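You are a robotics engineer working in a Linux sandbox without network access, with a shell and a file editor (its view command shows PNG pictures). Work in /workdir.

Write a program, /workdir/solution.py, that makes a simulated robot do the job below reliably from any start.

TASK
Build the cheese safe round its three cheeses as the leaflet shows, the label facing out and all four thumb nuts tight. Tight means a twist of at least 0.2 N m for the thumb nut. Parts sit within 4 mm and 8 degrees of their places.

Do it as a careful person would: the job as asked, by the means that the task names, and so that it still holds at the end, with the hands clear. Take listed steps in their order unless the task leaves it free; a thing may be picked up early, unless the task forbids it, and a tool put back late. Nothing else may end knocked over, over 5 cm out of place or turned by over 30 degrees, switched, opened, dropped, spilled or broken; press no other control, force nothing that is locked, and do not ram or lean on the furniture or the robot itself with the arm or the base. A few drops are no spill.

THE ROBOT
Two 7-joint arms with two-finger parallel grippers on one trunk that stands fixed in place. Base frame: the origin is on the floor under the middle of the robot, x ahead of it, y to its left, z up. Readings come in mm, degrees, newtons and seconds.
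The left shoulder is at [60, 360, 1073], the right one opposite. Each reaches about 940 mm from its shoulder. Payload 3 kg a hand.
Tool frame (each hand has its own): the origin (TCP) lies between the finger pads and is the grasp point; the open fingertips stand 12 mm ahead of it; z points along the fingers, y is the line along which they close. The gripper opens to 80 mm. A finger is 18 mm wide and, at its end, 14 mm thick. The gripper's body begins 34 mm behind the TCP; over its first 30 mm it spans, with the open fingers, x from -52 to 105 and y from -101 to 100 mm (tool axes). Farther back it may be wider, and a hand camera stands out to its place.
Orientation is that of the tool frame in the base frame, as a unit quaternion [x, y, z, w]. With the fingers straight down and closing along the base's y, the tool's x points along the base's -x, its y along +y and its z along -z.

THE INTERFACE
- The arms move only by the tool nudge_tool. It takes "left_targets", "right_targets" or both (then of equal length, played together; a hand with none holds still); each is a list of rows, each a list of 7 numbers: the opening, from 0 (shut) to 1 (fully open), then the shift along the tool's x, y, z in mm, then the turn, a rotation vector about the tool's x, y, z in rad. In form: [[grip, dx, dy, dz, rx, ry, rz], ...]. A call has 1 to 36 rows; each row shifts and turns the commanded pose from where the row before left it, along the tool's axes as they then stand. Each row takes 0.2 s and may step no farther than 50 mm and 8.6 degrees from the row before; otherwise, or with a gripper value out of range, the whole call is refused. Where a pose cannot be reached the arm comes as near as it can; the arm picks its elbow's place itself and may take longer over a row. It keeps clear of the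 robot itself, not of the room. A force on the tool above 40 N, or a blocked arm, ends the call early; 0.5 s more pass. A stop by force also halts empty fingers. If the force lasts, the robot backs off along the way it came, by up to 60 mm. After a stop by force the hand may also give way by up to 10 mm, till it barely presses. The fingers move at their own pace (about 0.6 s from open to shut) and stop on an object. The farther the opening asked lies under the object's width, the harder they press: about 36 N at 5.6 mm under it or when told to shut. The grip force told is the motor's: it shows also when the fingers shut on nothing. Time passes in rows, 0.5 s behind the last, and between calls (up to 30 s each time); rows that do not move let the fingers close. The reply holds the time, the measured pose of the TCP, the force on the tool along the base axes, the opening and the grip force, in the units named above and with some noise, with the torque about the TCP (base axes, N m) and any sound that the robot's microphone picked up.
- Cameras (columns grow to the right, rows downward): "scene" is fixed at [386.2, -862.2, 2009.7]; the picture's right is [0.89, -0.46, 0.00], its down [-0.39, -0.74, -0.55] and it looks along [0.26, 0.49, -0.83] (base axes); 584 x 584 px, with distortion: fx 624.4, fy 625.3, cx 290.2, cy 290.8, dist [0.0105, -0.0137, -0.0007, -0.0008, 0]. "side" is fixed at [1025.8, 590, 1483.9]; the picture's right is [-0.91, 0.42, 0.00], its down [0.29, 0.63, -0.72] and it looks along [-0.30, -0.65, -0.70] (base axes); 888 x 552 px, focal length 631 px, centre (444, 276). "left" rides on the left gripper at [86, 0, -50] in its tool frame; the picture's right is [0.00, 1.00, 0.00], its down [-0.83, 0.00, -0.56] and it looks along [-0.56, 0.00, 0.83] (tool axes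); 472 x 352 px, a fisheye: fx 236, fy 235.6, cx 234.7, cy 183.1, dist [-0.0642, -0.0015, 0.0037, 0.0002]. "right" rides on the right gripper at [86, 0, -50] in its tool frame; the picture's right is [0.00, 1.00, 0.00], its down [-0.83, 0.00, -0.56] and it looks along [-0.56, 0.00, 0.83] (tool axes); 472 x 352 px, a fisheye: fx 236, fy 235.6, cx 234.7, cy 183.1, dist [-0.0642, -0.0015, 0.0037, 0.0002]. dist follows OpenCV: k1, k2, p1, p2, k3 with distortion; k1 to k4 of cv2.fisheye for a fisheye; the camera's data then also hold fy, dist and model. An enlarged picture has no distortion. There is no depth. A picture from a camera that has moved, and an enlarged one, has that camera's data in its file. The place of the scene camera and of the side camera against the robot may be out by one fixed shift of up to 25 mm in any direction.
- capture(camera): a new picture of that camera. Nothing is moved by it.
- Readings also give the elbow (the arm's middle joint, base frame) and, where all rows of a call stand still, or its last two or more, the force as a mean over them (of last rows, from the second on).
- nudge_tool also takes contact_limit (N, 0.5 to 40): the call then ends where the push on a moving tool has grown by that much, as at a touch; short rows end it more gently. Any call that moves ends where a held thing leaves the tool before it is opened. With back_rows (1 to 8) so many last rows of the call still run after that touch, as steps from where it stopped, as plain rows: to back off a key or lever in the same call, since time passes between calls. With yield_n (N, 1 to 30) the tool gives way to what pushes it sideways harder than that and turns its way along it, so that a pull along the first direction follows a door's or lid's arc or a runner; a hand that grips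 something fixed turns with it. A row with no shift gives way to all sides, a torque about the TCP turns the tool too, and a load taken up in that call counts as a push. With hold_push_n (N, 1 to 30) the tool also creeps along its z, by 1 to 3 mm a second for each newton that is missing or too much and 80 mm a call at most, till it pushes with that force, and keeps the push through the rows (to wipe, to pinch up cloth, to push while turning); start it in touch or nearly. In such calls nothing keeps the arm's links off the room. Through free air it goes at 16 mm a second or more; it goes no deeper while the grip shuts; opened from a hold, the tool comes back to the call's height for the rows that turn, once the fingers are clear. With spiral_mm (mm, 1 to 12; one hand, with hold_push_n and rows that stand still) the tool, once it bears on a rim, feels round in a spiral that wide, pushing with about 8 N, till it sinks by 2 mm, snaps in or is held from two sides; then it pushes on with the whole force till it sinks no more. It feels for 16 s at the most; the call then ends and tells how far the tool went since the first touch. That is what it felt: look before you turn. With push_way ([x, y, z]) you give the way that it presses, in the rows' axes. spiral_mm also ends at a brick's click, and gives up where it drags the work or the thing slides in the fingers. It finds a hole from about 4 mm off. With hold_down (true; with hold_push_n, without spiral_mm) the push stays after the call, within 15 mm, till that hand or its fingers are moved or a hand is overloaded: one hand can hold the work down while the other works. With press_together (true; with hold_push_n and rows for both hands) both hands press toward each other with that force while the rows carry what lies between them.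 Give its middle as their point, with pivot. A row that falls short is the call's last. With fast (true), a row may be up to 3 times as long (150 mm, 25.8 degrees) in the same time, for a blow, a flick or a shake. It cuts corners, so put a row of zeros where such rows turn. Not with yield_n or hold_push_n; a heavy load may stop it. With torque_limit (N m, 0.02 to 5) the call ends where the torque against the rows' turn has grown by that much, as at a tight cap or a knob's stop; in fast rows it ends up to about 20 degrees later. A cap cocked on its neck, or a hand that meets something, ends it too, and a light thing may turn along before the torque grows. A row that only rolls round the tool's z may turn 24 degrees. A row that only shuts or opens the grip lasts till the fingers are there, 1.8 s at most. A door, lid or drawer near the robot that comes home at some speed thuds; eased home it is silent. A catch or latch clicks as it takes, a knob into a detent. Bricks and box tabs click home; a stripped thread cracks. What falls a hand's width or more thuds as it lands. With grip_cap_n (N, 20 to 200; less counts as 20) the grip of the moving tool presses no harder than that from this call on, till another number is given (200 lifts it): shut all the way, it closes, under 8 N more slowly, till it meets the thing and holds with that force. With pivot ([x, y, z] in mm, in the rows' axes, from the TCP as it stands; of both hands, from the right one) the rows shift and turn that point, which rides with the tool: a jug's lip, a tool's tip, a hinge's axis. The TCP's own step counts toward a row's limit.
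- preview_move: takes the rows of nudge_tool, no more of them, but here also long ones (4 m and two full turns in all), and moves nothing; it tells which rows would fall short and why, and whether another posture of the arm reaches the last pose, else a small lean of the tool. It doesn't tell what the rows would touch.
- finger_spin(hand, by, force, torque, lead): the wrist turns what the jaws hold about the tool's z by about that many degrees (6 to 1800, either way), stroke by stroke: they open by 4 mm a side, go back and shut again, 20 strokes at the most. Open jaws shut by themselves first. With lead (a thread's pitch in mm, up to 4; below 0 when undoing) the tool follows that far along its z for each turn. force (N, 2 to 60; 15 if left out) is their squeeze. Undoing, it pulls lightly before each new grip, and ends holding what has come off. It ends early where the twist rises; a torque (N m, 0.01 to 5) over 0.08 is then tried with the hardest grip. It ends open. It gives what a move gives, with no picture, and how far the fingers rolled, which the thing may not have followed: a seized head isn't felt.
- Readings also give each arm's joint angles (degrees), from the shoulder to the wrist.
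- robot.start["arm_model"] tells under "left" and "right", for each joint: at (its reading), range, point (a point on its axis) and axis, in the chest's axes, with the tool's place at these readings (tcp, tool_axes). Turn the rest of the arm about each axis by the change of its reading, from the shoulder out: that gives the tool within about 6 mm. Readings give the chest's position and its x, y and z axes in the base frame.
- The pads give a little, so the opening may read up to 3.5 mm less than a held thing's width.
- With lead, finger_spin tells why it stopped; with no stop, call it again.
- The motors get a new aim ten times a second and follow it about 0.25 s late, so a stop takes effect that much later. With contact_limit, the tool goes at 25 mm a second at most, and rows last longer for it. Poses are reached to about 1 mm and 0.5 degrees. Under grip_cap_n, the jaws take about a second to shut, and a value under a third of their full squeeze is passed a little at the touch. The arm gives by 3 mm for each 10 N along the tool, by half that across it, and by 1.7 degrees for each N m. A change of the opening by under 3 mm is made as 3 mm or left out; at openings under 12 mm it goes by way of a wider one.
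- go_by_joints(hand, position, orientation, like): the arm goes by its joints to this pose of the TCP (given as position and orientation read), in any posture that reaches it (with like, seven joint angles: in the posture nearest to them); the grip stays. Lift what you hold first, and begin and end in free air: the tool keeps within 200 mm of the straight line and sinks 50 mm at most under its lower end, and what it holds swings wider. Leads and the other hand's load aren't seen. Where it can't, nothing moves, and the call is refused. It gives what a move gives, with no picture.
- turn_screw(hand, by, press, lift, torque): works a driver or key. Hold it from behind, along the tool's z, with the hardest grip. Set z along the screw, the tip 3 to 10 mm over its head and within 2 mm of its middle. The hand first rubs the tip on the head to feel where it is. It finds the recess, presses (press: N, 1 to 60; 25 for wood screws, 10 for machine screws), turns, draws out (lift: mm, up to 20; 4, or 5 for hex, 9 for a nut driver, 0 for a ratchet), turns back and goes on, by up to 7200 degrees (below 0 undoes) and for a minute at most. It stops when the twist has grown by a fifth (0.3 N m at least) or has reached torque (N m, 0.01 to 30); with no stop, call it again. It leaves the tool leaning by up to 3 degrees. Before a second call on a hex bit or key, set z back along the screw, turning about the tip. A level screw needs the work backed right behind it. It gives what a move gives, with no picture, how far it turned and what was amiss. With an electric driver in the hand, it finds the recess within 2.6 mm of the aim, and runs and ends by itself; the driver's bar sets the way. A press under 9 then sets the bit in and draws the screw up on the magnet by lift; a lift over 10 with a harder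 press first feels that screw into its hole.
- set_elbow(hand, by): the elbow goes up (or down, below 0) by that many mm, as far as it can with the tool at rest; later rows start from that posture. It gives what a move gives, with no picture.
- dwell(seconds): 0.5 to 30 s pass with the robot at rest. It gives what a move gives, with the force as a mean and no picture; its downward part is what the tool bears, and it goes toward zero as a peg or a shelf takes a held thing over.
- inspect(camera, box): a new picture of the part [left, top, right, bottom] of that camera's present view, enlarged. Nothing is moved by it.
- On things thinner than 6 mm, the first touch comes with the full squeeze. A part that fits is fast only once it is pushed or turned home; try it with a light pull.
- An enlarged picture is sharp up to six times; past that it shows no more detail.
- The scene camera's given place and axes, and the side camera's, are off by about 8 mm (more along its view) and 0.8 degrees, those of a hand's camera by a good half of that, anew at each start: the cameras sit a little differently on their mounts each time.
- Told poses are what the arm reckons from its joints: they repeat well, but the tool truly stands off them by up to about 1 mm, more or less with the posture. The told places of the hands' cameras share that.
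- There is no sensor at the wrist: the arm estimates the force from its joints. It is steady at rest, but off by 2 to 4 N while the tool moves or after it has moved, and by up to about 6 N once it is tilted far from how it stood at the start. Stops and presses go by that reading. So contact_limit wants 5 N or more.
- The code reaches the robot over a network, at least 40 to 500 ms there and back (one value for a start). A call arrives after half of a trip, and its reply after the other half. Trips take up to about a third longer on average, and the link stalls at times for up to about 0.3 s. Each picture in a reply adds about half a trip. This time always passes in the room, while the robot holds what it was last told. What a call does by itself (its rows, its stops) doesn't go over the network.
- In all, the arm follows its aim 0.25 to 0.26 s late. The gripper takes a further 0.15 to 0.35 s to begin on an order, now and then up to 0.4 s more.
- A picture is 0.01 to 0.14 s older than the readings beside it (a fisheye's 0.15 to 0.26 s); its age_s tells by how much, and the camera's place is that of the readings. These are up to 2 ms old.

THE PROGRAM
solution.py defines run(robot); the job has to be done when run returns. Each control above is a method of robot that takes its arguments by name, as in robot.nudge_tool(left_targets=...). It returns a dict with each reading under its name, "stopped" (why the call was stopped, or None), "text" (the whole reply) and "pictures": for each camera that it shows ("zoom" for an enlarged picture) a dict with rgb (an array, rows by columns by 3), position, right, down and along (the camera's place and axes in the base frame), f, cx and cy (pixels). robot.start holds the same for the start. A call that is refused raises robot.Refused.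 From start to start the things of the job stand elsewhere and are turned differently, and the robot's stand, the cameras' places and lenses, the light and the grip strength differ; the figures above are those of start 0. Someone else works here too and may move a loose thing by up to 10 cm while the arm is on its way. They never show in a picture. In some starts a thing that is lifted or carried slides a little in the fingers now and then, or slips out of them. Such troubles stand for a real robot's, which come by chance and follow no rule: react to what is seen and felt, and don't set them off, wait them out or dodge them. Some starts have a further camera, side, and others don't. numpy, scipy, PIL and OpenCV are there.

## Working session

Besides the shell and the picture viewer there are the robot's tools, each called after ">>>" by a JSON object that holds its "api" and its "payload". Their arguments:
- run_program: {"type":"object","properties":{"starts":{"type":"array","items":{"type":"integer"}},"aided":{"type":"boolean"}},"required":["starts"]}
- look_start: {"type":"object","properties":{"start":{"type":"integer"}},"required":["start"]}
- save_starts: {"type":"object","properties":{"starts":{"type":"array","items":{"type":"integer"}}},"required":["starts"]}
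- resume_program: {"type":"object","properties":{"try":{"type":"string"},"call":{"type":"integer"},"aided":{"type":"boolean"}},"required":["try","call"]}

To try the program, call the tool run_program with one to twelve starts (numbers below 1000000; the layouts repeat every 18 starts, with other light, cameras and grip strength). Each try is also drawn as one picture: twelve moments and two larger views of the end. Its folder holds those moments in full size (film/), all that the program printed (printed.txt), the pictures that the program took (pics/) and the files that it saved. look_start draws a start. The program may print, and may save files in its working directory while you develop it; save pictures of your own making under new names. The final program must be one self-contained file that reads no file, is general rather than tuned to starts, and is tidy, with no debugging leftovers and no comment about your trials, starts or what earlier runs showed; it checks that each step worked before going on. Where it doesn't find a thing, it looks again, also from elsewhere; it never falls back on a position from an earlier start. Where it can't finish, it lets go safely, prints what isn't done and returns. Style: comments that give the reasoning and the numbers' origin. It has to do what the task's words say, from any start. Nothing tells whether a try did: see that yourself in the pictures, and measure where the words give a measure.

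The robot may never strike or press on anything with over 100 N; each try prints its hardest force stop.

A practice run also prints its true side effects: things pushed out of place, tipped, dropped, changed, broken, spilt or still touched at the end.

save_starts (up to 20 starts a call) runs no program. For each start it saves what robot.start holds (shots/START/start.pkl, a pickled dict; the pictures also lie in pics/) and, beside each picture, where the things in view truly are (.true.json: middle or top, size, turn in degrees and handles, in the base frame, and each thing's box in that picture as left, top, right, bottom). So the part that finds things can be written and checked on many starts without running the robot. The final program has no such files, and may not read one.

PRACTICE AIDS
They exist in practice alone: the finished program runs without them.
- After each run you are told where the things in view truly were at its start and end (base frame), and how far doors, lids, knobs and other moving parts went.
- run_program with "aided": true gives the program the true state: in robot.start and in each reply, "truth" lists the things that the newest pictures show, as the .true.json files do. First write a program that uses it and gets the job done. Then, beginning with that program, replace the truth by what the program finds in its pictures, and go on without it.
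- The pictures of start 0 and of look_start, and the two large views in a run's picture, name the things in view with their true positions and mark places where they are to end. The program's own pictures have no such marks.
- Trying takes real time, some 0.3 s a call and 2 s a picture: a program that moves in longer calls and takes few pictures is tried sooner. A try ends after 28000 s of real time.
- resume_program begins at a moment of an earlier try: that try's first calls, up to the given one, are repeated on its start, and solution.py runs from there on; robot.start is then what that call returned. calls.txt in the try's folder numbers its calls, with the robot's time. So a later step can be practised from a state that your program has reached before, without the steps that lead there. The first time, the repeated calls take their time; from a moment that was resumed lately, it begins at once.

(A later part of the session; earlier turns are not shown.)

```bash
cd /workdir; wc -l dev/*.py; cat dev/builder.py
```

```text
   208 dev/arms.py
   425 dev/bench.py
    27 dev/bik.py
    16 dev/build.py
   922 dev/builder.py
    51 dev/devtools.py
    30 dev/e1.py
    42 dev/e2.py
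    15 dev/e3.py
    28 dev/e4.py
    20 dev/e5.py
    43 dev/e6.py
    20 dev/e7.py
    33 dev/e8.py
     9 dev/ed.py
    27 dev/f1.py
    14 dev/f2.py
   148 dev/fake.py
   271 dev/finder.py
    89 dev/geo.py
    22 dev/ik.py
    56 dev/lib0.py
     9 dev/load.py
     9 dev/m1.py
    23 dev/m2.py
    33 dev/m3.py
    17 dev/m4.py
    17 dev/m5.py
    65 dev/meas.py
    13 dev/mont.py
     7 dev/pics.py
    23 dev/rec.py
   161 dev/routes.py
    24 dev/rs.py
   277 dev/shapes.py
     6 dev/t1.py
    12 dev/t2.py
     6 dev/t3.py
    18 dev/t4.py
    19 dev/t5.py
    17 dev/t6.py
    12 dev/t7.py
    26 dev/v1.py
    31 dev/v2.py
    39 dev/v3.py
    25 dev/v4.py
    13 dev/v5.py
   400 dev/vision.py
   105 dev/wrapdev.py
     6 dev/x1.py
    52 dev/x2.py
    17 dev/x3.py
   139 dev/x4.py
   139 dev/x4t.py
    76 dev/x5.py
    77 dev/x5g.py
  4429 total


# ----------------------------------------------------------------------------
# Grips
# ----------------------------------------------------------------------------

NUT_HOLD = 15.0     # the TCP's height over a nut's underside
# The same for the cheeses, with their widths there: low down, where the cone is nearly upright too.
CHEESE_HOLDS = {"goat cheese": (15, 44.8), "washed cheese": (16, 44), "ashed cheese": (17, 42)}


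def roof_grips():
    """By the handle. Where the arm is too short for that the hand leans, and
    the pads stay a little wider until the roof is lifted and turns with them."""
    return [Grip(tool_pose(0, 0, 27, yaw, 0, lean), 16 + abs(lean) / 5, 19, hover=70, drawback=abs(lean),
                 settled=tool_pose(0, 0, 27, yaw))
            for lean in (0, 3, -3, 6, -6, 9, -9, 12, -12) for yaw in (0, 180)]


def rim_grips():
    """One finger in the base's recess, one outside its long edge. Off the middle,
    away from the camera's side, so that the camera clears the rod."""
    return [Grip(tool_pose(-side * along, 69.7 * edge, 27.5, 90 - 90 * side), 46.6, 5, hover=60)
            for along in (15, 22, 30) for side in (-1, 1) for edge in (-1, 1)]


def rack_grips():
    """By an end bar, 11 mm towards the camera, so that the rod passes between the hand's body and the camera."""
    return [Grip(tool_pose(82 * end, 11 * side, 25.5, 90 * side), 8, 15, hover=70)
            for end in (-1, 1) for side in (-1, 1)]


def cheese_grips(kind):
    """A little towards the rack's middle, which keeps the hand's body off the rods, or farther, past the posts.
    A cheese is round, so the hand may come from any side; squarely across the slate is best."""
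    height, width = CHEESE_HOLDS[kind]
    depth = SHAPES[kind].high[2] - height + 12
    return [Grip(turn("z", about) @ tool_pose(-inward * np.sign(CHEESES[kind]), 0, height, yaw), width, depth,
                 hover=depth + 25, drawback=abs(about) / 10 + 4 * inward, shut=width - 3.5)
            for inward in (3, 7) for about in range(-90, 90, 15) for yaw in (0, 180)]


def post_grips():
    """At the very top, so that the hand's body stays 4 mm over the rod when the post is home."""
    return [Grip(tool_pose(0, 0, POST_HEIGHT - 8, yaw), 26, 20) for yaw in (0, 90, 180, 270)]


def corner_grips(panel):
    """A top corner, with the hand tilted back in the panel's plane. That reaches
    farther, and leaves the top rail free for the other hand."""
    half = panel.shape.high[0]
    return [Grip(tool_pose(end * (half - inward), 0, PANEL_HEIGHT - 0.8 * inward, 90 - 90 * end, -tilt), 6,
                 1.3 * inward + 12, drawback=(12 - inward) + abs(tilt - 45) / 5, margin=12 if panel.has_fallen else 6.5)
            for end in (-1, 1) for inward in (12, 9, 6) for tilt in (35, 45, 55, 65)]


def rail_grip(panel, end):
    """The top rail, upright, so near one end that the camera looks down on that end's face."""
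    return Grip(tool_pose(end * (panel.shape.high[0] - 42), 0, PANEL_HEIGHT - 8, 90 - 90 * end), 6, 20)


def nut_grips():
    """The fingertips end 3 mm over the nut's underside. It has no front, so its own x is taken along the tool's."""
    return [Grip(tool_pose(0, 0, NUT_HOLD, yaw), 25, 15, settled=tool_pose(0, 0, NUT_HOLD, 0))
            for yaw in range(0, 360, 15)]


class Makeshift(Grip):
    """Only good for standing a part up, or for bringing it nearer."""


def handy(arm, part, grips):
    """Those grips with which the hand comes from above, keeps its wrist bent and stays clear of the part itself."""
    return [grip for grip in grips for tool in [part.pose @ grip.pose]
            if tool[2, 2] < -0.3 and arm.reaches(tool) and arm.want_of_bend(tool) < 20
            and clearance(grip.pose, grip.opening, part.shape.skin) > 1]


def post_makeshifts(post):
    """For one that has toppled or stands too far off; the fingers stop 5 mm short. At 40 degrees to its axis,
    the hand can both take it lying and stand it up. Its two ends are alike, so at need its foot serves as its top."""
    ends = [(np.eye(4), 0)] + [(shift(z=POST_HEIGHT) @ turn("y", 180), 25)] * post.has_fallen
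    return [Makeshift(end @ pose, 26, 26, hover=50, settled=pose, margin=margin,
                      drawback=abs(abs(tilt) - 40) / 2 + (118 - height) / 3 + 4 * (6.5 - margin) + flip)
            for tilt, yaw, height, margin in product(range(-115, 125, 10), range(0, 360, 90), (118, 108, 65), (6.5, 3))
            for pose in [tool_pose(0, 0, height, yaw, tilt) @ shift(z=-5)] for end, flip in ends]


def round_makeshifts(part):
    """The same for a nut or a cheese. Best is a grip with which it comes upright between -15 and 45 degrees
    of tilt, as the hand then clears the table. A grip by its two faces can only move it to where there is room."""
    if part.kind == "nut":
        heights, width, short, squeeze = (6, 11), 25, 7, np.inf
    else:
        heights, width, short, squeeze = CHEESE_HOLDS[part.kind][:1], CHEESE_HOLDS[part.kind][1], 3, 3.5
    level = np.degrees(np.arctan2(part.pose[2, 1], part.pose[2, 0]))
    holds = [(tool_pose(0, 0, height, level + yaw, tilt), width, max(abs(tilt - 15) - 30, 0) / 2 + (height - heights[0]) / 3)
             for tilt, yaw, height in product(range(-175, 185, 10), range(0, 360, 15), heights)]
    holds += [(frame(part.shape.middle) @ turn("z", level + about) @ turn("x", 90) @ tool_pose(0, 0, 0, yaw),
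               part.shape.high[2], 40) for about in range(0, 360, 15) for yaw in (0, 180)]
    # Where there is little room, the fingers open less widely, and take it only with their tips.
    return [Makeshift(pose @ shift(z=-short - less), span, 0.7 * width + 8, hover=0.7 * width + 33, margin=6.5 - less,
                      shut=max(span - squeeze, 0), drawback=drawback + 30 * slope + 4 * less)
            for pose, span, drawback in holds for slope in [abs(part.pose[2, :3] @ pose[:3, 1])] if slope < 0.45
            for less in (0, 3)]


def rail_makeshifts():
    """For a panel that leans on the posts: tilted, so that the camera passes over the rod."""
    return [Makeshift(tool_pose(end * along, 0, PANEL_HEIGHT - 8, 90 - 90 * end, tilt), 6, 22, drawback=tilt / 5)
            for end, along, tilt in product((-1, 1), (10, 20, 30, 40), (15, 30))]


def makeshift_grips(part):
    grips = round_makeshifts(part) if part.shape.is_round else post_makeshifts(part) if part.kind == "post" else []
    return sorted(grips, key=lambda grip: grip.drawback)


def pressing_grips(part):
    """The tips of the wide open fingers on a part that lies flat: about its middle, or along a rim; best where it is
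    lowest, if it is propped up. For each place and turn of the hand, a list of tilts, which reach farther."""
    if part.has_fallen:
        width, thickness, height = part.shape.high
        face = shift(z=height / 2) @ turn("x", -90 * np.sign(part.pose[2, 1])) @ shift(z=thickness)
        half, spots = (width, height / 2), [face @ turn("z", 90)]
    else:
        face, half, spots = shift(z=part.shape.top), part.shape.boxes[0, 1, :2], []
    for quarter in range(4):
        along, out = half[quarter % 2], half[1 - quarter % 2]
        spare = along - 56      # beside the fingers
        spots += [face @ turn("z", 90 * quarter) @ shift(x, out - 10)
                  for x in ((0, spare, -spare) if spare > 20 else (0,) if spare > 0 else ())]
    spots = [raised(part.pose @ spot, 6) for spot in spots]
    lowest = min(spot[2, 3] for spot in spots)
    # A tilted fingertip touches with its lower edge, 9 mm off its middle.
    return [[Grip(inverse(part.pose) @ tool_pose(*spot[:3, 3], yaw_of(spot) + yaw, tilt) @ shift(5 * np.sign(tilt), 0, -12),
                  67, 0, drawback=abs(tilt) + spot[2, 3] - lowest) for tilt in (0, 20, -20, 28, -28, 35, -35)]
            for spot in spots for yaw in (90, 270)]


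# ----------------------------------------------------------------------------
# The job
# ----------------------------------------------------------------------------

CHEESES = {"goat cheese": -52, "ashed cheese": 0, "washed cheese": 52}     # along the rack, as the leaflet shows
# Each panel with the rods that it stands between. The front is the base's -y side.
WALLS = [("long panel", ((-95, 70), (95, 70))), ("short panel", ((95, -70), (95, 70))),
         ("short panel", ((-95, -70), (-95, 70))), ("labelled panel", ((-95, -70), (95, -70)))]
POST_YAWS = {(-95, -70): 0, (95, -70): 90, (95, 70): 180, (-95, 70): 270}     # both grooves face along the walls

# All fits have about 1 mm of play. Where a part lands on a rim, these steps to the side are tried in turn.
SIDESTEPS = [(0, 0), (0, 0), (0.7, 0.7), (-0.7, -0.7), (0.7, -0.7), (-0.7, 0.7), (1.3, 0), (-1.3, 0), (0, 1.3), (0, -1.3)]
GROOVE_STEPS = [0, 0, 1.2, -1.2, 0.5, -0.5, 2.3, -2.3]

# A panel goes in one corner at a time. Each stage names the corner that it tests (0 near, 1 far) and its
# poses: the near corner's distance from its groove's floor, its depth, and how much higher the far corner is.
# Backing the near end against its groove's floor gives the far corner all of the play.
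ENTRY = [(0, [(2.5, 4, 10)]), (1, [(-0.2, 4, 7), (-0.3, 7, 1.5)]), (1, [(0.3, 15, 0.5)])]

# By way of these stances the left wrist stays bent on its way to a level grip, and back from it; from the arm model.
TO_LEVEL, FROM_LEVEL = (640, 250, 940, 180, 0, -90), (670, 70, 960, 180, 10, 20)

PITCH = 1.0         # of the rods' M6 thread
STROKE = 280.0      # what the wrist can turn through, with 15 degrees to spare at each end
TIGHT = 0.2         # N m, as the task asks


def edge_goal(panel, props):
    """A panel that lies flat can't be pinched. Its goal is the table's front edge before the left arm, with the grip
    at a top corner 30 mm out in the air. If it lies on something, it first has to get 18 mm clear of that."""
    grip = min(corner_grips(panel), key=lambda grip: grip.drawback - (panel.pose @ grip.pose)[2, 1])
    fingers = (panel.pose @ grip.pose)[:3, 2]
    heading = np.degrees(np.arctan2(fingers[1], fingers[0])) - yaw_of(panel.pose)
    face = lattice((-panel.shape.high[0], 0, 0), (panel.shape.high[0], 0, PANEL_HEIGHT), 20)
    if not len(props) and abs(panel.pose[2, 1]) < np.cos(np.radians(6)):    # something unseen is under its higher half
        props = apply(panel.pose, face[apply(panel.pose, face)[:, 2] > panel.middle[2]])
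    room = room_map(props, ROOM)

    def to_edge(carried, yaws):
        x, y, _ = np.moveaxis(carried(grip.pose[:3, 3]), -1, 0)
        misses = np.abs(x - TABLE_AREA[0][0] + 30) - 6, np.abs(y - 65) - 85, np.abs(wrap(yaws + heading - 17)) - 15
        return 20 * np.clip(misses, 0, None).sum(0)

    def off_props(carried, yaws):
        return 100 * (18 - np.min([room(carried(point)) for point in face], 0)).clip(0) + to_edge(carried, yaws) / 50

    return off_props if len(props) else to_edge


def reach_goal(arm, grips, things=np.zeros((0, 3))):
    """Any place where the arm has 35 mm to spare at one of these grips, and the hand has room among the things."""
    def goal_cost(carried, yaws):
        places = np.array([carried(grip.pose[:3, 3]) for grip in grips])
        return (20 * (35 - arm.spare_reach(places)).clip(0) + 5 * (110 - room(places)).clip(0)).min(0)

    room = room_map(things, ROOM)
    return goal_cost


class Builder(Bench):
    def __init__(self, robot):
        super().__init__(robot)
        self.surveys = 0
        self.shaken = False     # has something come down near the cheeses?
        self.label_side = -1    # the sign of y on the labelled panel's outer face

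    def steps(self):
        steps = [("look round", self.survey), ("clear the roof out of the way", self.park_roof),
                 ("bring the base within reach", self.fetch_base), ("rack", self.fit_rack),
                 ("slide the base to the work place", self.slide_to_work)]
        steps += [(kind, partial(self.set_cheese, kind)) for kind in CHEESES]
        steps += [(f"post {i + 1}", partial(self.set_post, rod)) for i, rod in enumerate(RODS)]
        steps += [(kind, partial(self.set_panel, kind, rods)) for kind, rods in WALLS]
        steps += [("roof", self.set_roof)]
        steps += [(f"nut {i + 1}", partial(self.set_nut, rod)) for i, rod in enumerate(RODS)]
        return steps

    def carry_out(self, step):
        """A step takes up from wherever its part is, so after a mishap it can simply be begun again."""
        for attempt in range(8):
            try:
                if attempt:
                    self.get_clear()
                    if attempt % 3 == 0 and self.built():     # what goes wrong again and again may be the base's place
                        self.lost.append(self.top_board())
                    self.shaken |= any(np.linalg.norm((part.middle - self.base.place)[:2]) < 250 for part in self.lost)
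                    self.find_lost()
                self.take_posture(self.right)
                step()
                break
            except Mishap as mishap:
                print(f"Starting the step again: {mishap}.")
                for arm in self.arms:
                    arm.misses.append(arm.bound_for)
        else:
            raise Failure("it went wrong eight times")
        # Once a wall stands, the hand can't get at the cheeses any more.
        if self.shaken and not any(part.kind in PANELS for part in self.built()):
            self.shaken = False
            self.carry_out(self.check_cheeses)

    # -- what is where

    def find(self, kind, views, count=1, foot=0.0):
        """Add so many parts of this kind, standing `foot` mm over the table, to the known ones."""
        for pose, _ in candidates(views, SHAPES[kind], *TABLE_AREA, count + 8, shift(z=foot)):
            part = Part(kind, pose)
            if overlaps(part, self.parts):
                continue
            reach = 14 if kind in PANELS else 6     # a panel's top says little about where it ends
            support = fit(best_views(part, views), {part: freedom(part)}, self.parts, reach)[part]
< truncated lines 310-714 >
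...) @ turn("z", 65), above):
                self.travel(right, pose, grip.opening, make_room=False)
                views.append(self.enlarged(right, apply(panel.pose, panel.shape.skin), 10))
            if fit(views, {panel: HELD_OUT}, self.in_room(), 16, FROM_AFAR)[panel] < 0.4:
                raise Mishap(f"the {panel.kind} can't be made out in the left hand")
            if panel.kind == "labelled panel":
                self.label_side = label_side(views[0], panel)
            self.reach_round(right, panel, grip)
            self.close_on(right, panel, grip)
        except Mishap:
            panel.pose, panel.hand, left.held = inverse(left.pose) @ panel.pose, left.name, panel
            raise
        self.let_go(left)

    def take_panel(self, panel):
        """Returns whether a hand has a grip on it. Only the left one comes in level, with its y up and as for edge_goal."""
        def is_handy(arm, grip):
            tool = panel.pose @ grip.pose
            return tool[2, 2] < -0.4 or (arm is self.left and tool[2, 1] > 0.7
                                         and 80 < yaw_of(tool) < 135 and -60 < tool[1, 3] < 190)

        on_base = self.on_base(panel)
        for arm, grips in ((self.right, [rail_grip(panel, -1), rail_grip(panel, 1)]), (self.left, corner_grips(panel)),
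                           (self.right, handy(self.right, panel, rail_makeshifts()))):
            grips = [grip for grip in grips if is_handy(arm, grip)]
            if arm is self.left and (grip := self.best_grip(arm, panel, grips)):
                if (panel.pose @ grip.pose)[2, 1] > 0.7:
                    self.travel(arm, arm.rest)
                    self.take_posture(arm, slack=10)
                    self.travel(arm, self.lookout(arm, tool_pose(*TO_LEVEL)))
                else:
                    self.take_posture(arm, ELBOW_RIGHT, slack=5)
            if self.take(arm, panel, grips):
                panel.shape = SHAPES[panel.kind]
                self.feel(arm, arm.within_reach(raised(arm.aim, 160 if on_base else 32)), limit=10.0)
                return True
        return False

    def fetch_panel(self, kind):
        """Into the right hand: from the stand by way of the left one, or from wherever it has ended up."""
        panel = min(self.loose(kind), key=lambda part: (part.home is None, np.linalg.norm(part.place - self.left.shoulder)))
        for _ in range(10):
            for arm in self.arms:
                if arm.held and (arm.held is not panel or isinstance(arm.grip, Makeshift)):
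                    self.put_down(arm, self.free_spot(arm))
            if self.left.held:
                self.hand_over(panel)
            if self.right.held:
                return panel
            if not self.take_panel(panel):
                if not panel.has_fallen:
                    break
                self.drag(panel, edge_goal(panel, self.surroundings(panel)[1]))
        raise Failure(f"the {kind} can't be taken where it is")

    def check_panel_hold(self):
        """Across the pads by its edges, between them by its end face. Returns that face as it looks now."""
        arm, panel = self.right, self.right.held
        view, before = self.view_of_held(arm), panel.pose
        fit([view], {panel: ACROSS_PADS}, reach=4)
        panel.pose = EndFace(view, panel).measured_pose()
        if panel.pose is None or fit([view], {panel: ACROSS_PADS}, reach=0)[panel] < 0.45:
            panel.pose = before
            raise Mishap(f"the {panel.kind} doesn't sit in the fingers as it did")
        return EndFace(view, panel)

    def wall(self, rods, seen=False):
        """A frame at the floor of the first rod's groove, level with the posts' tops, with x towards
        the other groove; on request from pictures, as each post has 1 mm of play on its rod."""
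        arm = self.right
        tops = [Part("post top", self.base.pose @ placed(*rod, EAVES, POST_YAWS[rod])) for rod in rods]
        for top in tops if seen else ():
            expected, view = top.pose, self.enlarged(arm, apply(top.pose, top.shape.skin), 8)
            if not view or fit([view], {top: IN_SOCKET}, [self.base, arm.held], 4)[top] < 0.7 or gap(expected, top.pose)[0] > 5:
                raise Mishap("a post's top can't be made out")
        near, far = (top.place + GROOVE * max(top.pose[:3, :2].T, key=lambda axis: axis @ (other.place - top.place))
                     for top, other in (tops, tops[::-1]))
        return placed(*near[:2], self.base.place[2] + EAVES, np.degrees(np.arctan2(*(far - near)[1::-1])))

    def tool_at_wall(self, wall, along, depth, rise=0.0, near=0.0, far=0.0):
        """Where the tool has to be for the held panel's lower corner on the camera's side to be `along` from
        its groove's floor and `depth` deep, the far corner `rise` higher, and the two `near` and `far` aside."""
        panel = self.right.held
        half, end = panel.shape.high[0], np.sign(panel.pose[0, 0])
        lie = turn("z", np.degrees((far - near) / (2 * half))) @ turn("y", -np.degrees(rise / (2 * half)))
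        return wall @ shift(along, near, -depth) @ lie @ inverse(panel.pose @ placed(end * half, 0, 0, 90 + 90 * end))

    def enter_grooves(self, rods, aside):
        """Returns the wall's frame and the sidesteps with which both corners went in."""
        arm, misses = self.right, [0, 0]
        while max(misses) < len(GROOVE_STEPS):
            # Right over its slot the panel would hide one of the posts, and the other would hide its foot.
            self.travel(arm, self.tool_at_wall(self.wall(rods), 1, -36, 0, aside, aside))
            face = self.check_panel_hold()
            self.check_base(arm)
            wall, sidesteps = self.wall(rods, seen=True), [GROOVE_STEPS[count] for count in misses]
            along, _, rise = ENTRY[0][1][0]
            self.move({arm: [self.tool_at_wall(wall, along, depth, rise, *sidesteps) for depth in (-36, -4)]}, settle=1)
            for corner, poses in ENTRY:
                # A corner that lands on a post swings the panel by 2 degrees or more; a rub, by a third of that.
                if any(self.feel(arm, self.tool_at_wall(wall, *pose, *sidesteps), 6.0, 1.5) > 1.5 for pose in poses) \
                        or EndFace(self.view_of_held(arm), arm.held).moved_since(face) > 0.5:
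                    misses[corner] += 1
                    break
            else:
                return wall, sidesteps
            self.feel(arm, raised(arm.aim, 50), limit=12.0)
        raise Mishap(f"the {arm.held.kind} doesn't find its grooves")

    def set_panel(self, kind, rods):
        arm, panel = self.right, self.fetch_panel(kind)
        middle = apply(self.base.pose, (*np.mean(rods, 0), DECK))
        outward = (middle - self.base.place) * (1, 1, 0)

        def drawback(rods):
            tool = self.tool_at_wall(self.wall(rods), 0, 0)
            label_inside = kind == "labelled panel" and self.label_side * (tool @ panel.pose)[:3, 1] @ outward < 0
            return abs(arm.twist(tool)) + 1000 * label_inside

        rods = min((rods, rods[::-1]), key=drawback)
        # The panel is measured beside its slot: outside, against the table, where the arm allows that.
        aside = 45 * np.sign(self.wall(rods)[:3, 1] @ outward)
        if not arm.is_at_ease(self.tool_at_wall(self.wall(rods), 1, -36, 0, aside, aside)):
            aside = -aside
        wall, sidesteps = self.enter_grooves(rods, aside)
        self.lower(self.tool_at_wall(wall, 0.8, EAVES - DECK - 4, 0, *sidesteps))
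        if self.feel(arm, self.tool_at_wall(wall, 0.8, EAVES - DECK + 1, 0, *sidesteps), 6.0, 1.5) > 3.5:
            raise Mishap(f"the {kind} doesn't reach the base")
        yaw = yaw_of(inverse(self.base.pose) @ self.pose_of(panel))
        seat = placed(*np.mean(rods, 0), DECK, 90 * round(yaw / 90))
        self.let_go(arm)
        heading = np.degrees(np.arctan2(outward[1], outward[0]))
        faces = [tool_pose(*middle[:2], TABLE + ROD_TOP + 40, heading + turned) for turned in (0, 30, -30, 50, -50)]
        self.see_seated(panel, seat, next(pose for pose in faces if abs(arm.twist(pose)) < 125))
        if kind == "labelled panel":
            self.label_side = label_side(self.enlarged(arm, apply(panel.pose, panel.shape.skin)), panel)
            if self.label_side * panel.pose[:3, 1] @ outward < 0:
                raise Mishap("the label faces inward")
        panel.seat = seat

    # -- step 7: the roof

    def set_roof(self):
        arm, seat, mouth = self.right, shift(z=EAVES), ROD_TOP - EAVES
        if arm.held or self.on_base(self.all_of("roof")[0]):
            self.put_down(arm, self.fetch("roof", roof_grips()).home)
        # The held roof hides everything, so the rods are looked at first, from where the hand will be.
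        self.travel(arm, self.base.pose @ tool_pose(0, 0, ROD_TOP + 90, 0), 80)
        self.check_base(arm)
        self.fetch("roof", roof_grips())
        seat = min((seat, seat @ turn("z", 180)),
                   key=lambda seat: abs(arm.twist(self.tool_for(arm, self.base.pose @ seat))))
        self.bring_over(seat, mouth + 14, see_base=False)
        target = self.ease_in(self.base.pose @ seat, mouth + 4, mouth - 8, may_swing=True)
        self.lower(self.tool_for(arm, target, 4))
        if self.feel(arm, self.tool_for(arm, target, -1.5), 6.0, 1.5) > 4:
            raise Mishap("the roof doesn't reach the posts")
        self.release(seat)

    # -- step 8: the nuts

    def is_on_rod(self, nut, rod):
        x, y, z = apply(inverse(self.base.pose), self.pose_of(nut)[:3, 3])
        return np.hypot(x - rod[0], y - rod[1]) < 8 and EAVES < z < ROD_TOP - 3

    def find_rod(self, rod):
        """Its tip, from two sides at right angles; the wrist ends wound back for the first stroke."""
        arm, tip = self.right, Part("rod end", self.base.pose @ shift(*rod, ROD_TOP))
        views = []
        for twist in (STROKE / 2 - 90, STROKE / 2):
            self.travel(arm, self.tool_for(arm, placed(*tip.place, arm.easy_yaw(tip.place) + twist), 22))
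            views.append(self.enlarged(arm, apply(tip.pose, tip.shape.skin), 10))
        if fit(views, {tip: STANDING_ROUND}, reach=5)[tip] < 0.5:
            raise Mishap("the rod's tip can't be made out")
        return placed(*tip.place, arm.easy_yaw(tip.place) + STROKE / 2)

    def start_nut(self, rod):
        """A nut slides 6 mm onto its rod before the thread takes. Set on the tip up to 2 mm off, it
        centres itself when it is turned under a light push."""
        arm = self.right
        for _ in range(3):
            nut = self.fetch("nut", nut_grips())
            place = apply(self.base.pose, (*rod, ROD_TOP))
            self.bring_over(placed(*rod, ROD_TOP, arm.easy_yaw(place) + STROKE / 2 - 90 - yaw_of(self.base.pose)), 22)
            if abs(nut.place[2] - NUT_HOLD) < 2:
                break
            # It has slid, and may hang askew: it is set on the roof, between the rod and the handle, and taken anew.
            spot = apply(self.base.pose, (0.55 * rod[0], 0.8 * rod[1], EAVES + ROOF))
            self.put_down(arm, placed(*spot, yaw_of(self.pose_of(nut))))
        else:
            raise Mishap("the nut keeps sliding in the fingers")
        tip = self.find_rod(rod)
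        self.move({arm: [self.tool_for(arm, tip, 3)]}, settle=1)
        for way in (1, -1, 1):
            self.feel(arm, raised(arm.aim, tip[2, 3] - 7 - (arm.aim @ nut.pose)[2, 3]), 6.0, 1.2)
            if self.pose_of(nut)[2, 3] < tip[2, 3] - 3.5:
                return nut
            self.play({arm: arm.rows([raised(arm.aim, -1.5)], 1.0) + arm.roll(way * STROKE)})
        raise Mishap("the nut doesn't go onto its rod")

    def stroke(self, nut, shut, degrees=STROKE, step=23.9):
        """Wind the wrist back with open fingers if need be, shut them, and turn the nut, following it down its
        thread. Once it is home the pads slip, at a twist that goes with their squeeze and can't harm the thread."""
        arm, rows = self.right, []
        if arm.twist(arm.aim) - degrees < -STROKE / 2 - 5:
            arm.opening = 33.0
            upright = tool_pose(*arm.aim[:2, 3], nut.place[2] + NUT_HOLD, yaw_of(arm.aim))
            rows = arm.still(1) + arm.rows([upright], 5.0) + arm.roll(arm.twist(arm.aim) - STROKE / 2)
        arm.opening = shut
        if self.play({arm: rows + arm.still(1)}, grip_cap_n=32) or not arm.pinches(arm.grip):
            raise Mishap("the nut isn't between the fingers")
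        lead = min(PITCH * degrees / 360, nut.place[2] - self.base.place[2] - EAVES - ROOF)
        stopped = self.play({arm: arm.rows([raised(arm.aim, -lead)], 1.0) + arm.roll(degrees, step) + arm.still(2)})
        nut.pose = shift(*arm.pose[:2, 3], nut.place[2] - lead)
        if stopped:
            raise Mishap(stopped)

    def felt_twist(self, nut):
        """The twist that the nut holds against a short turn, less the reading with open fingers. Friction in
        the wrist's joints hides a changing part of it, so the best of several tries counts."""
        arm, best = self.right, 0.0
        for _ in range(8):
            self.stroke(nut, 0.0, 6, 2)
            held = arm.moment[2]
            self.set_opening(arm, 33.0)
            best = max(best, held - arm.moment[2])
            if best >= TIGHT:
                break
        return best

    def set_nut(self, rod):
        arm = self.right
        nut = next((nut for nut in self.loose("nut") if self.is_on_rod(nut, rod)), None)
        if nut is None or not (arm.held or self.take(arm, nut, nut_grips())):
            nut = self.start_nut(rod)
        self.leave(arm)
        # Six turns, or eight strokes, bring it onto the roof. They are made with the lightest grip, the last with a firm one.
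        twist = 0.0
        for light_strokes in (8, 2, 2):
            if twist < TIGHT:
                for _ in range(light_strokes):
                    self.stroke(nut, 22.0)
                self.stroke(nut, 0.0, step=12)
                twist = max(twist, self.felt_twist(nut))
        if twist < TIGHT / 2:   # a free nut reads a quarter at most
            raise Mishap("the nut doesn't come tight")
        if twist < TIGHT:
            print(f"A nut has come to its stop, but only {twist:.2f} N m of its twist could be felt.")
        self.let_go(arm)
        self.check_base(arm)
        seat = shift(*rod, EAVES + ROOF)
        self.see_seated(nut, seat, arm.aim)
        nut.seat = seat


def run(robot):
    builder = Builder(robot)
    steps = builder.steps()
    for number, (name, step) in enumerate(steps):
        try:
            builder.carry_out(step)
        except Exception as error:      # whatever it was, nothing may stay in the hands
            print(f"Giving up at '{name}': {error}. Not done: {', '.join(name for name, _ in steps[number:])}.")
            break
    else:
        print("The cheese safe is built.")
    builder.stand_down()
```

```bash
cd /workdir; sed -n 255,500p dev/builder.py
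```

```text
                    return
        raise Mishap(f"a {kind} is not to be seen")

    def find_plain_panels(self, views):
        """The stand has four slots 52 mm apart. The labelled panel is in the one at one end, the other long one at the
        other. The short ones between them are half hidden; each is looked at again before it is taken."""
        first = self.all_of("labelled panel")[0]
        guesses = [Part("long panel", first.pose @ shift(y=3 * 52 * side)) for side in (-1, 1)]
        supports = [fit(best_views(guess, views), {guess: STANDING}, self.parts)[guess] for guess in guesses]
        if max(supports) < 0.4:
            raise Mishap("the long panel is not to be seen")
        last = guesses[np.argmax(supports)]
        self.parts += [last] + [Part("short panel", between(first.pose, last.pose, share)) for share in (1 / 3, 2 / 3)]

    def survey(self):
        """Each new attempt looks from other places."""
        self.parts, views, sightings = [], [], []
        jog = np.array([-8, 30, 0, 10]) * (-1) ** self.surveys * ((self.surveys + 1) // 2)
        self.surveys += 1
        for arm in self.arms:
            arm.camera.mount = nominal_mount()
        for stances in LOOK_ROUND:
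            views += self.look_from(np.array(stances) + jog)
            if not self.parts:
                for view in views:
                    learn_table_tone(view)
                for kind in ("base", "roof"):
                    found = candidates(views[1:], SHAPES[kind], *TABLE_AREA, 1)
                    if not found:
                        raise Mishap(f"the {kind} is not to be seen")
                    self.parts.append(Part(kind, nearest_turn(found[0][0], -90, 180)))
            for view in views[-2:]:
                for part in self.parts:
                    seen = apply(view.seen_pose(part), part.shape.points)
                    if view.shows(seen).mean() > 0.7 and np.linalg.norm(seen, axis=1).mean() < 520:
                        arm = getattr(self, view.camera.hand)
                        sightings.append(sighting(self.enlarged(arm, apply(part.pose, part.shape.points), 15), part))
        cameras = [trace.view.camera for trace in calibrate(filter(None, sightings))]
        if min(cameras.count(arm.camera) for arm in self.arms) < 2:
            raise Mishap("too little was seen to tell how the cameras sit")
        for kind, count, foot in [("rack", 1, 0), ("slate", 1, 0), *[(cheese, 1, SLATE_TOP) for cheese in CHEESES],
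                                  ("post", 4, 0), ("nut", 4, 0), ("labelled panel", 1, STAND_FLOOR)]:
            self.find(kind, views, count, foot)
        self.find_plain_panels(views)
        for cheese in self.all_of(*CHEESES):
            cheese.pose = nearest_turn(placed(*cheese.place, yaw_of(self.all_of("slate")[0].pose)), -90, 180)
        self.parts += [Part("stand", panel.pose @ shift(z=-STAND_FLOOR)) for panel in self.all_of(*PANELS)]

    # -- step 1: the base, where the right arm reaches all four rods

    def park_roof(self):
        """The base has to pass where the roof lies. The roof waits at the table's
        right end, crosswise, with its middle 60 mm inside the edge."""
        arm = self.right
        roof = self.fetch("roof", roof_grips())
        self.lift(arm, 15)
        cloud = self.cloud()
        spots = [placed(x, TABLE_AREA[0][1] + 60, TABLE, yaw) for x in range(680, 780, 30) for yaw in (0, 180)]
        self.put_down(arm, max(spots, key=lambda spot: clearance(self.tool_for(arm, spot), 16, cloud, roof)
                               - abs(arm.twist(self.tool_for(arm, spot))) / 5))

    def slide_base(self, grip, goal_cost):
        """With the fingers shut on the base or its rack."""
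        arm, base = self.right, self.base
        moves = slide_planner(base, self.cloud([base, *self.built()]), 0, np.arange(-45, 46, 5), goal_cost)(arm, grip)
        if moves is None:
            raise Failure("there is no way to slide the base to where the arm can work on it")
        hold = inverse(arm.aim) @ base.pose
        try:
            self.move({arm: [move @ arm.aim for move in moves[::-2][::-1]]}, step=30, settle=1)
        finally:
            base.pose = arm.pose @ hold
            base.pose = placed(*base.place[:2], TABLE, yaw_of(base.pose))
            self.follow(base)

    def rack_seat(self, grip, spare):
        """The rack's seat, turned either way, at which the arm can keep this grip; None if there is none."""
        seats = placed(0, 0, FLOOR, 0), placed(0, 0, FLOOR, 180)
        return next((seat for seat in seats if self.right.reaches(self.base.pose @ seat @ grip.pose, spare)), None)

    def fetch_base(self):
        arm, base = self.right, self.base
        for _ in range(6):
            if any(self.rack_seat(grip, 20) is not None for grip in rack_grips()):
                return
            grip = self.take(arm, base, rim_grips())
            if grip:
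                self.leave(arm)
                self.slide_base(grip, reach_goal(arm, rack_grips()))
                self.let_go(arm)
                self.check_base(arm)
            else:
                self.drag(base, reach_goal(arm, rim_grips()))
        raise Failure("the base doesn't come along")

    # -- setting parts in

    def loose(self, kind):
        return [part for part in self.all_of(kind) if part.seat is None]

    def on_base(self, part):
        return (np.abs(apply(inverse(self.base.pose), self.pose_of(part)[:3, 3])[:2]) < self.base.shape.high[:2]).all()

    def top_board(self):
        """The base; once that is hidden under the roof, the roof, which tells as well where it is."""
        return next((part for part in self.built() if part.kind == "roof"), self.base)

    def check_base(self, arm):
        """See where the base is now. Its many parallel edges give even a wrong fit a support of 0.5."""
        self.base.pose = placed(*self.base.place[:2], TABLE, yaw_of(self.base.pose))
        self.follow(self.base)
        board = self.top_board()
        if not self.look(arm, board, least=0.6):
            self.lost.append(board)
            raise Mishap("the base isn't where it was")
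        self.follow(board)

    def surroundings(self, part):
        """Points of what is in a flat part's way, and of what it lies on. Loose nuts aren't in the way, as they can be moved."""
        (level, half), top = part.footprint(), apply(part.pose, part.shape.hull)[:, 2].max()
        obstacles, props = [np.zeros((0, 3))], [np.zeros((0, 3))]
        for other in self.in_room():
            points = apply(other.pose, other.shape.skin)
            outside = (np.abs(apply(inverse(level), points)[:, :2]) - half).max(1)
            is_low = points[:, 2] < top + 3
            bears = is_low & (other is not part) & (outside[is_low] < -3).any()
            props.append(points[bears])
            if other not in self.loose("nut"):
                obstacles.append(points[(outside > 8) & ~bears])
        return np.vstack(obstacles), np.vstack(props)

    def plan_drag(self, part, goal_cost):
        """The arm, grip and moves that bring a flat part nearest to its goal."""
        overhang, turns = (75, np.arange(-180, 181, 10)) if part.kind in PANELS else (0, np.arange(-30, 31, 10))
        plan, best, least = slide_planner(part, self.surroundings(part)[0], overhang, turns, goal_cost), None, np.inf
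        for grips, arm in product(pressing_grips(part), self.arms):
            grip = self.best_grip(arm, part, handy(arm, part, grips))
            moves = grip and plan(arm, grip)
            if moves and len(moves) > 1:
                end = moves[-1] @ part.pose
                cost = (goal_cost(partial(apply, end), yaw_of(end)) + 10 * (len(moves) + grip.drawback)
                        + 300 * arm.misses_at(raised(part.pose @ grip.pose, 30)))
                if cost < least:
                    best, least = (arm, grip, moves), cost
        if best is None:
            raise Failure(f"the {part.kind} can be neither taken nor slid where it is")
        return best

    def drag(self, part, goal_cost):
        """The pads grip wood better than the table does, so a flat part follows fingertips that press on it."""
        arm, grip, moves = self.plan_drag(part, goal_cost)
        swept = np.vstack([apply(move @ part.pose, lattice(part.shape.low, part.shape.high, 12)) for move in moves])
        for nut in self.loose("nut"):
            for mover in self.right, self.left:
                if room_map(swept, ROOM)(nut.place) < 30 and self.take(mover, nut, nut_grips()):
                    self.lift(mover, 15)
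                    self.put_down(mover, self.free_spot(mover, swept))
                    break
        tool = part.pose @ grip.pose
        self.take_posture(arm)
        self.travel(arm, arm.within_reach(raised(tool, 30)), grip.opening)
        self.lost.append(part)
        if not self.feel(arm, raised(tool, 3), step=4.0):
            self.feel(arm, raised(tool, -14), step=1.0)
        hold = inverse(arm.pose) @ part.pose
        self.play({arm: arm.rows([move @ arm.aim for move in moves], 15, 5)},
                  hold_push_n=15 if part is self.base else 12, push_way=(-arm.aim[2, :3]).tolist())
        part.pose = arm.pose @ hold
        self.play({arm: arm.rows([arm.within_reach(raised(arm.aim, 40))], 20)})
        self.get_clear()
        self.find_lost()

    def way_to_take(self, kind, grips):
        """An arm, a loose part and its grips, or None. What has toppled comes first, as it may be in the way."""
        def makeshifts(parts):
            for part in parts:
                yield min(((arm, part, handy(arm, part, makeshift_grips(part))) for arm in self.arms),
                          key=lambda choice: self.rate_grips(*choice)[0])

        parts = sorted(self.loose(kind), key=lambda part: np.linalg.norm(part.place - self.base.place))
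        standing = [part for part in parts if not part.has_fallen]
        choices = chain(makeshifts(part for part in parts if part.has_fallen),
                        product((self.right, self.left), standing, [grips]), makeshifts(standing))
        return next((choice for choice in choices if self.best_grip(*choice)), None)

    def fetch(self, kind, grips):
        """Get a part of this kind into the right hand, and clear of what bore it. The left hand
        passes on, over the table, what lies too far; what has toppled is stood up first."""
        for _ in range(8):
            for arm in self.arms:
                if arm.held and (arm is self.left or arm.held.kind != kind or isinstance(arm.grip, Makeshift)):
                    self.put_down(arm, self.free_spot(arm))
            if self.right.held:
                return self.right.held
            choice = self.way_to_take(kind, grips)
            if choice:
                arm, part, _ = choice
                self.take_posture(arm)
                if self.take(*choice):
                    if self.on_base(part):
                        self.withdraw(arm)
                    self.lift(arm, 24 if kind == "post" else 15)    # over the nuts, and the slate
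            elif flat := [part for part in self.loose(kind) if kind in ("roof", "rack") or part.shape is TOPPLED["post"]]:
                self.drag(flat[0], reach_goal(self.right, grips, self.cloud(flat)))
            else:
                raise Failure(f"no {kind} can be taken where it is")
        raise Failure(f"no {kind} came to hand")

    def bring_over(self, seat, height, see_hold=True, see_base=True):
        """Hold the part `height` mm over its seat, by pictures of how it sits in the fingers and of the base."""
        arm = self.right
        for _ in range(3):
            before = self.tool_for(arm, self.base.pose @ seat, height)
            self.travel(arm, before)
            if see_hold:
                self.check_hold(arm)
            if see_base:
                self.check_base(arm)
            distance, angle = gap(before, self.tool_for(arm, self.base.pose @ seat, height))
            if distance < 3 and angle < 2:
                return

    def lower(self, goal):
        """Slide the held part down its guides. A stop may be no more than a rub, so it gets three tries."""
        arm = self.right
        for _ in range(3):
            if self.feel(arm, goal) < 2.5:
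                return
            self.lift(arm, 3)
        raise Mishap(f"the {arm.held.kind} sticks on its way down")

    def ease_in(self, target, above, below, may_swing):
        """Lower the held part from `above` to `below` mm over the target. Where it lands on a rim
        instead, the hand feels that or the part swings in the fingers: try again a little to the side.
        Returns the target as it was met."""
        arm = self.right
        for sidestep in SIDESTEPS:
            aim = target @ shift(*sidestep)
            self.move({arm: [self.tool_for(arm, aim, above)]}, settle=1)
            touched, hold = self.feel(arm, self.tool_for(arm, aim, below), 6.0, 1.5) > 4, arm.held.pose
            swung = may_swing and not touched and self.check_hold(arm, SWUNG) > 1.5
            arm.held.pose = hold
            if not touched and not swung:
                return aim
            self.lift(arm, above - below + 8 if may_swing else 3)
            if may_swing:
```

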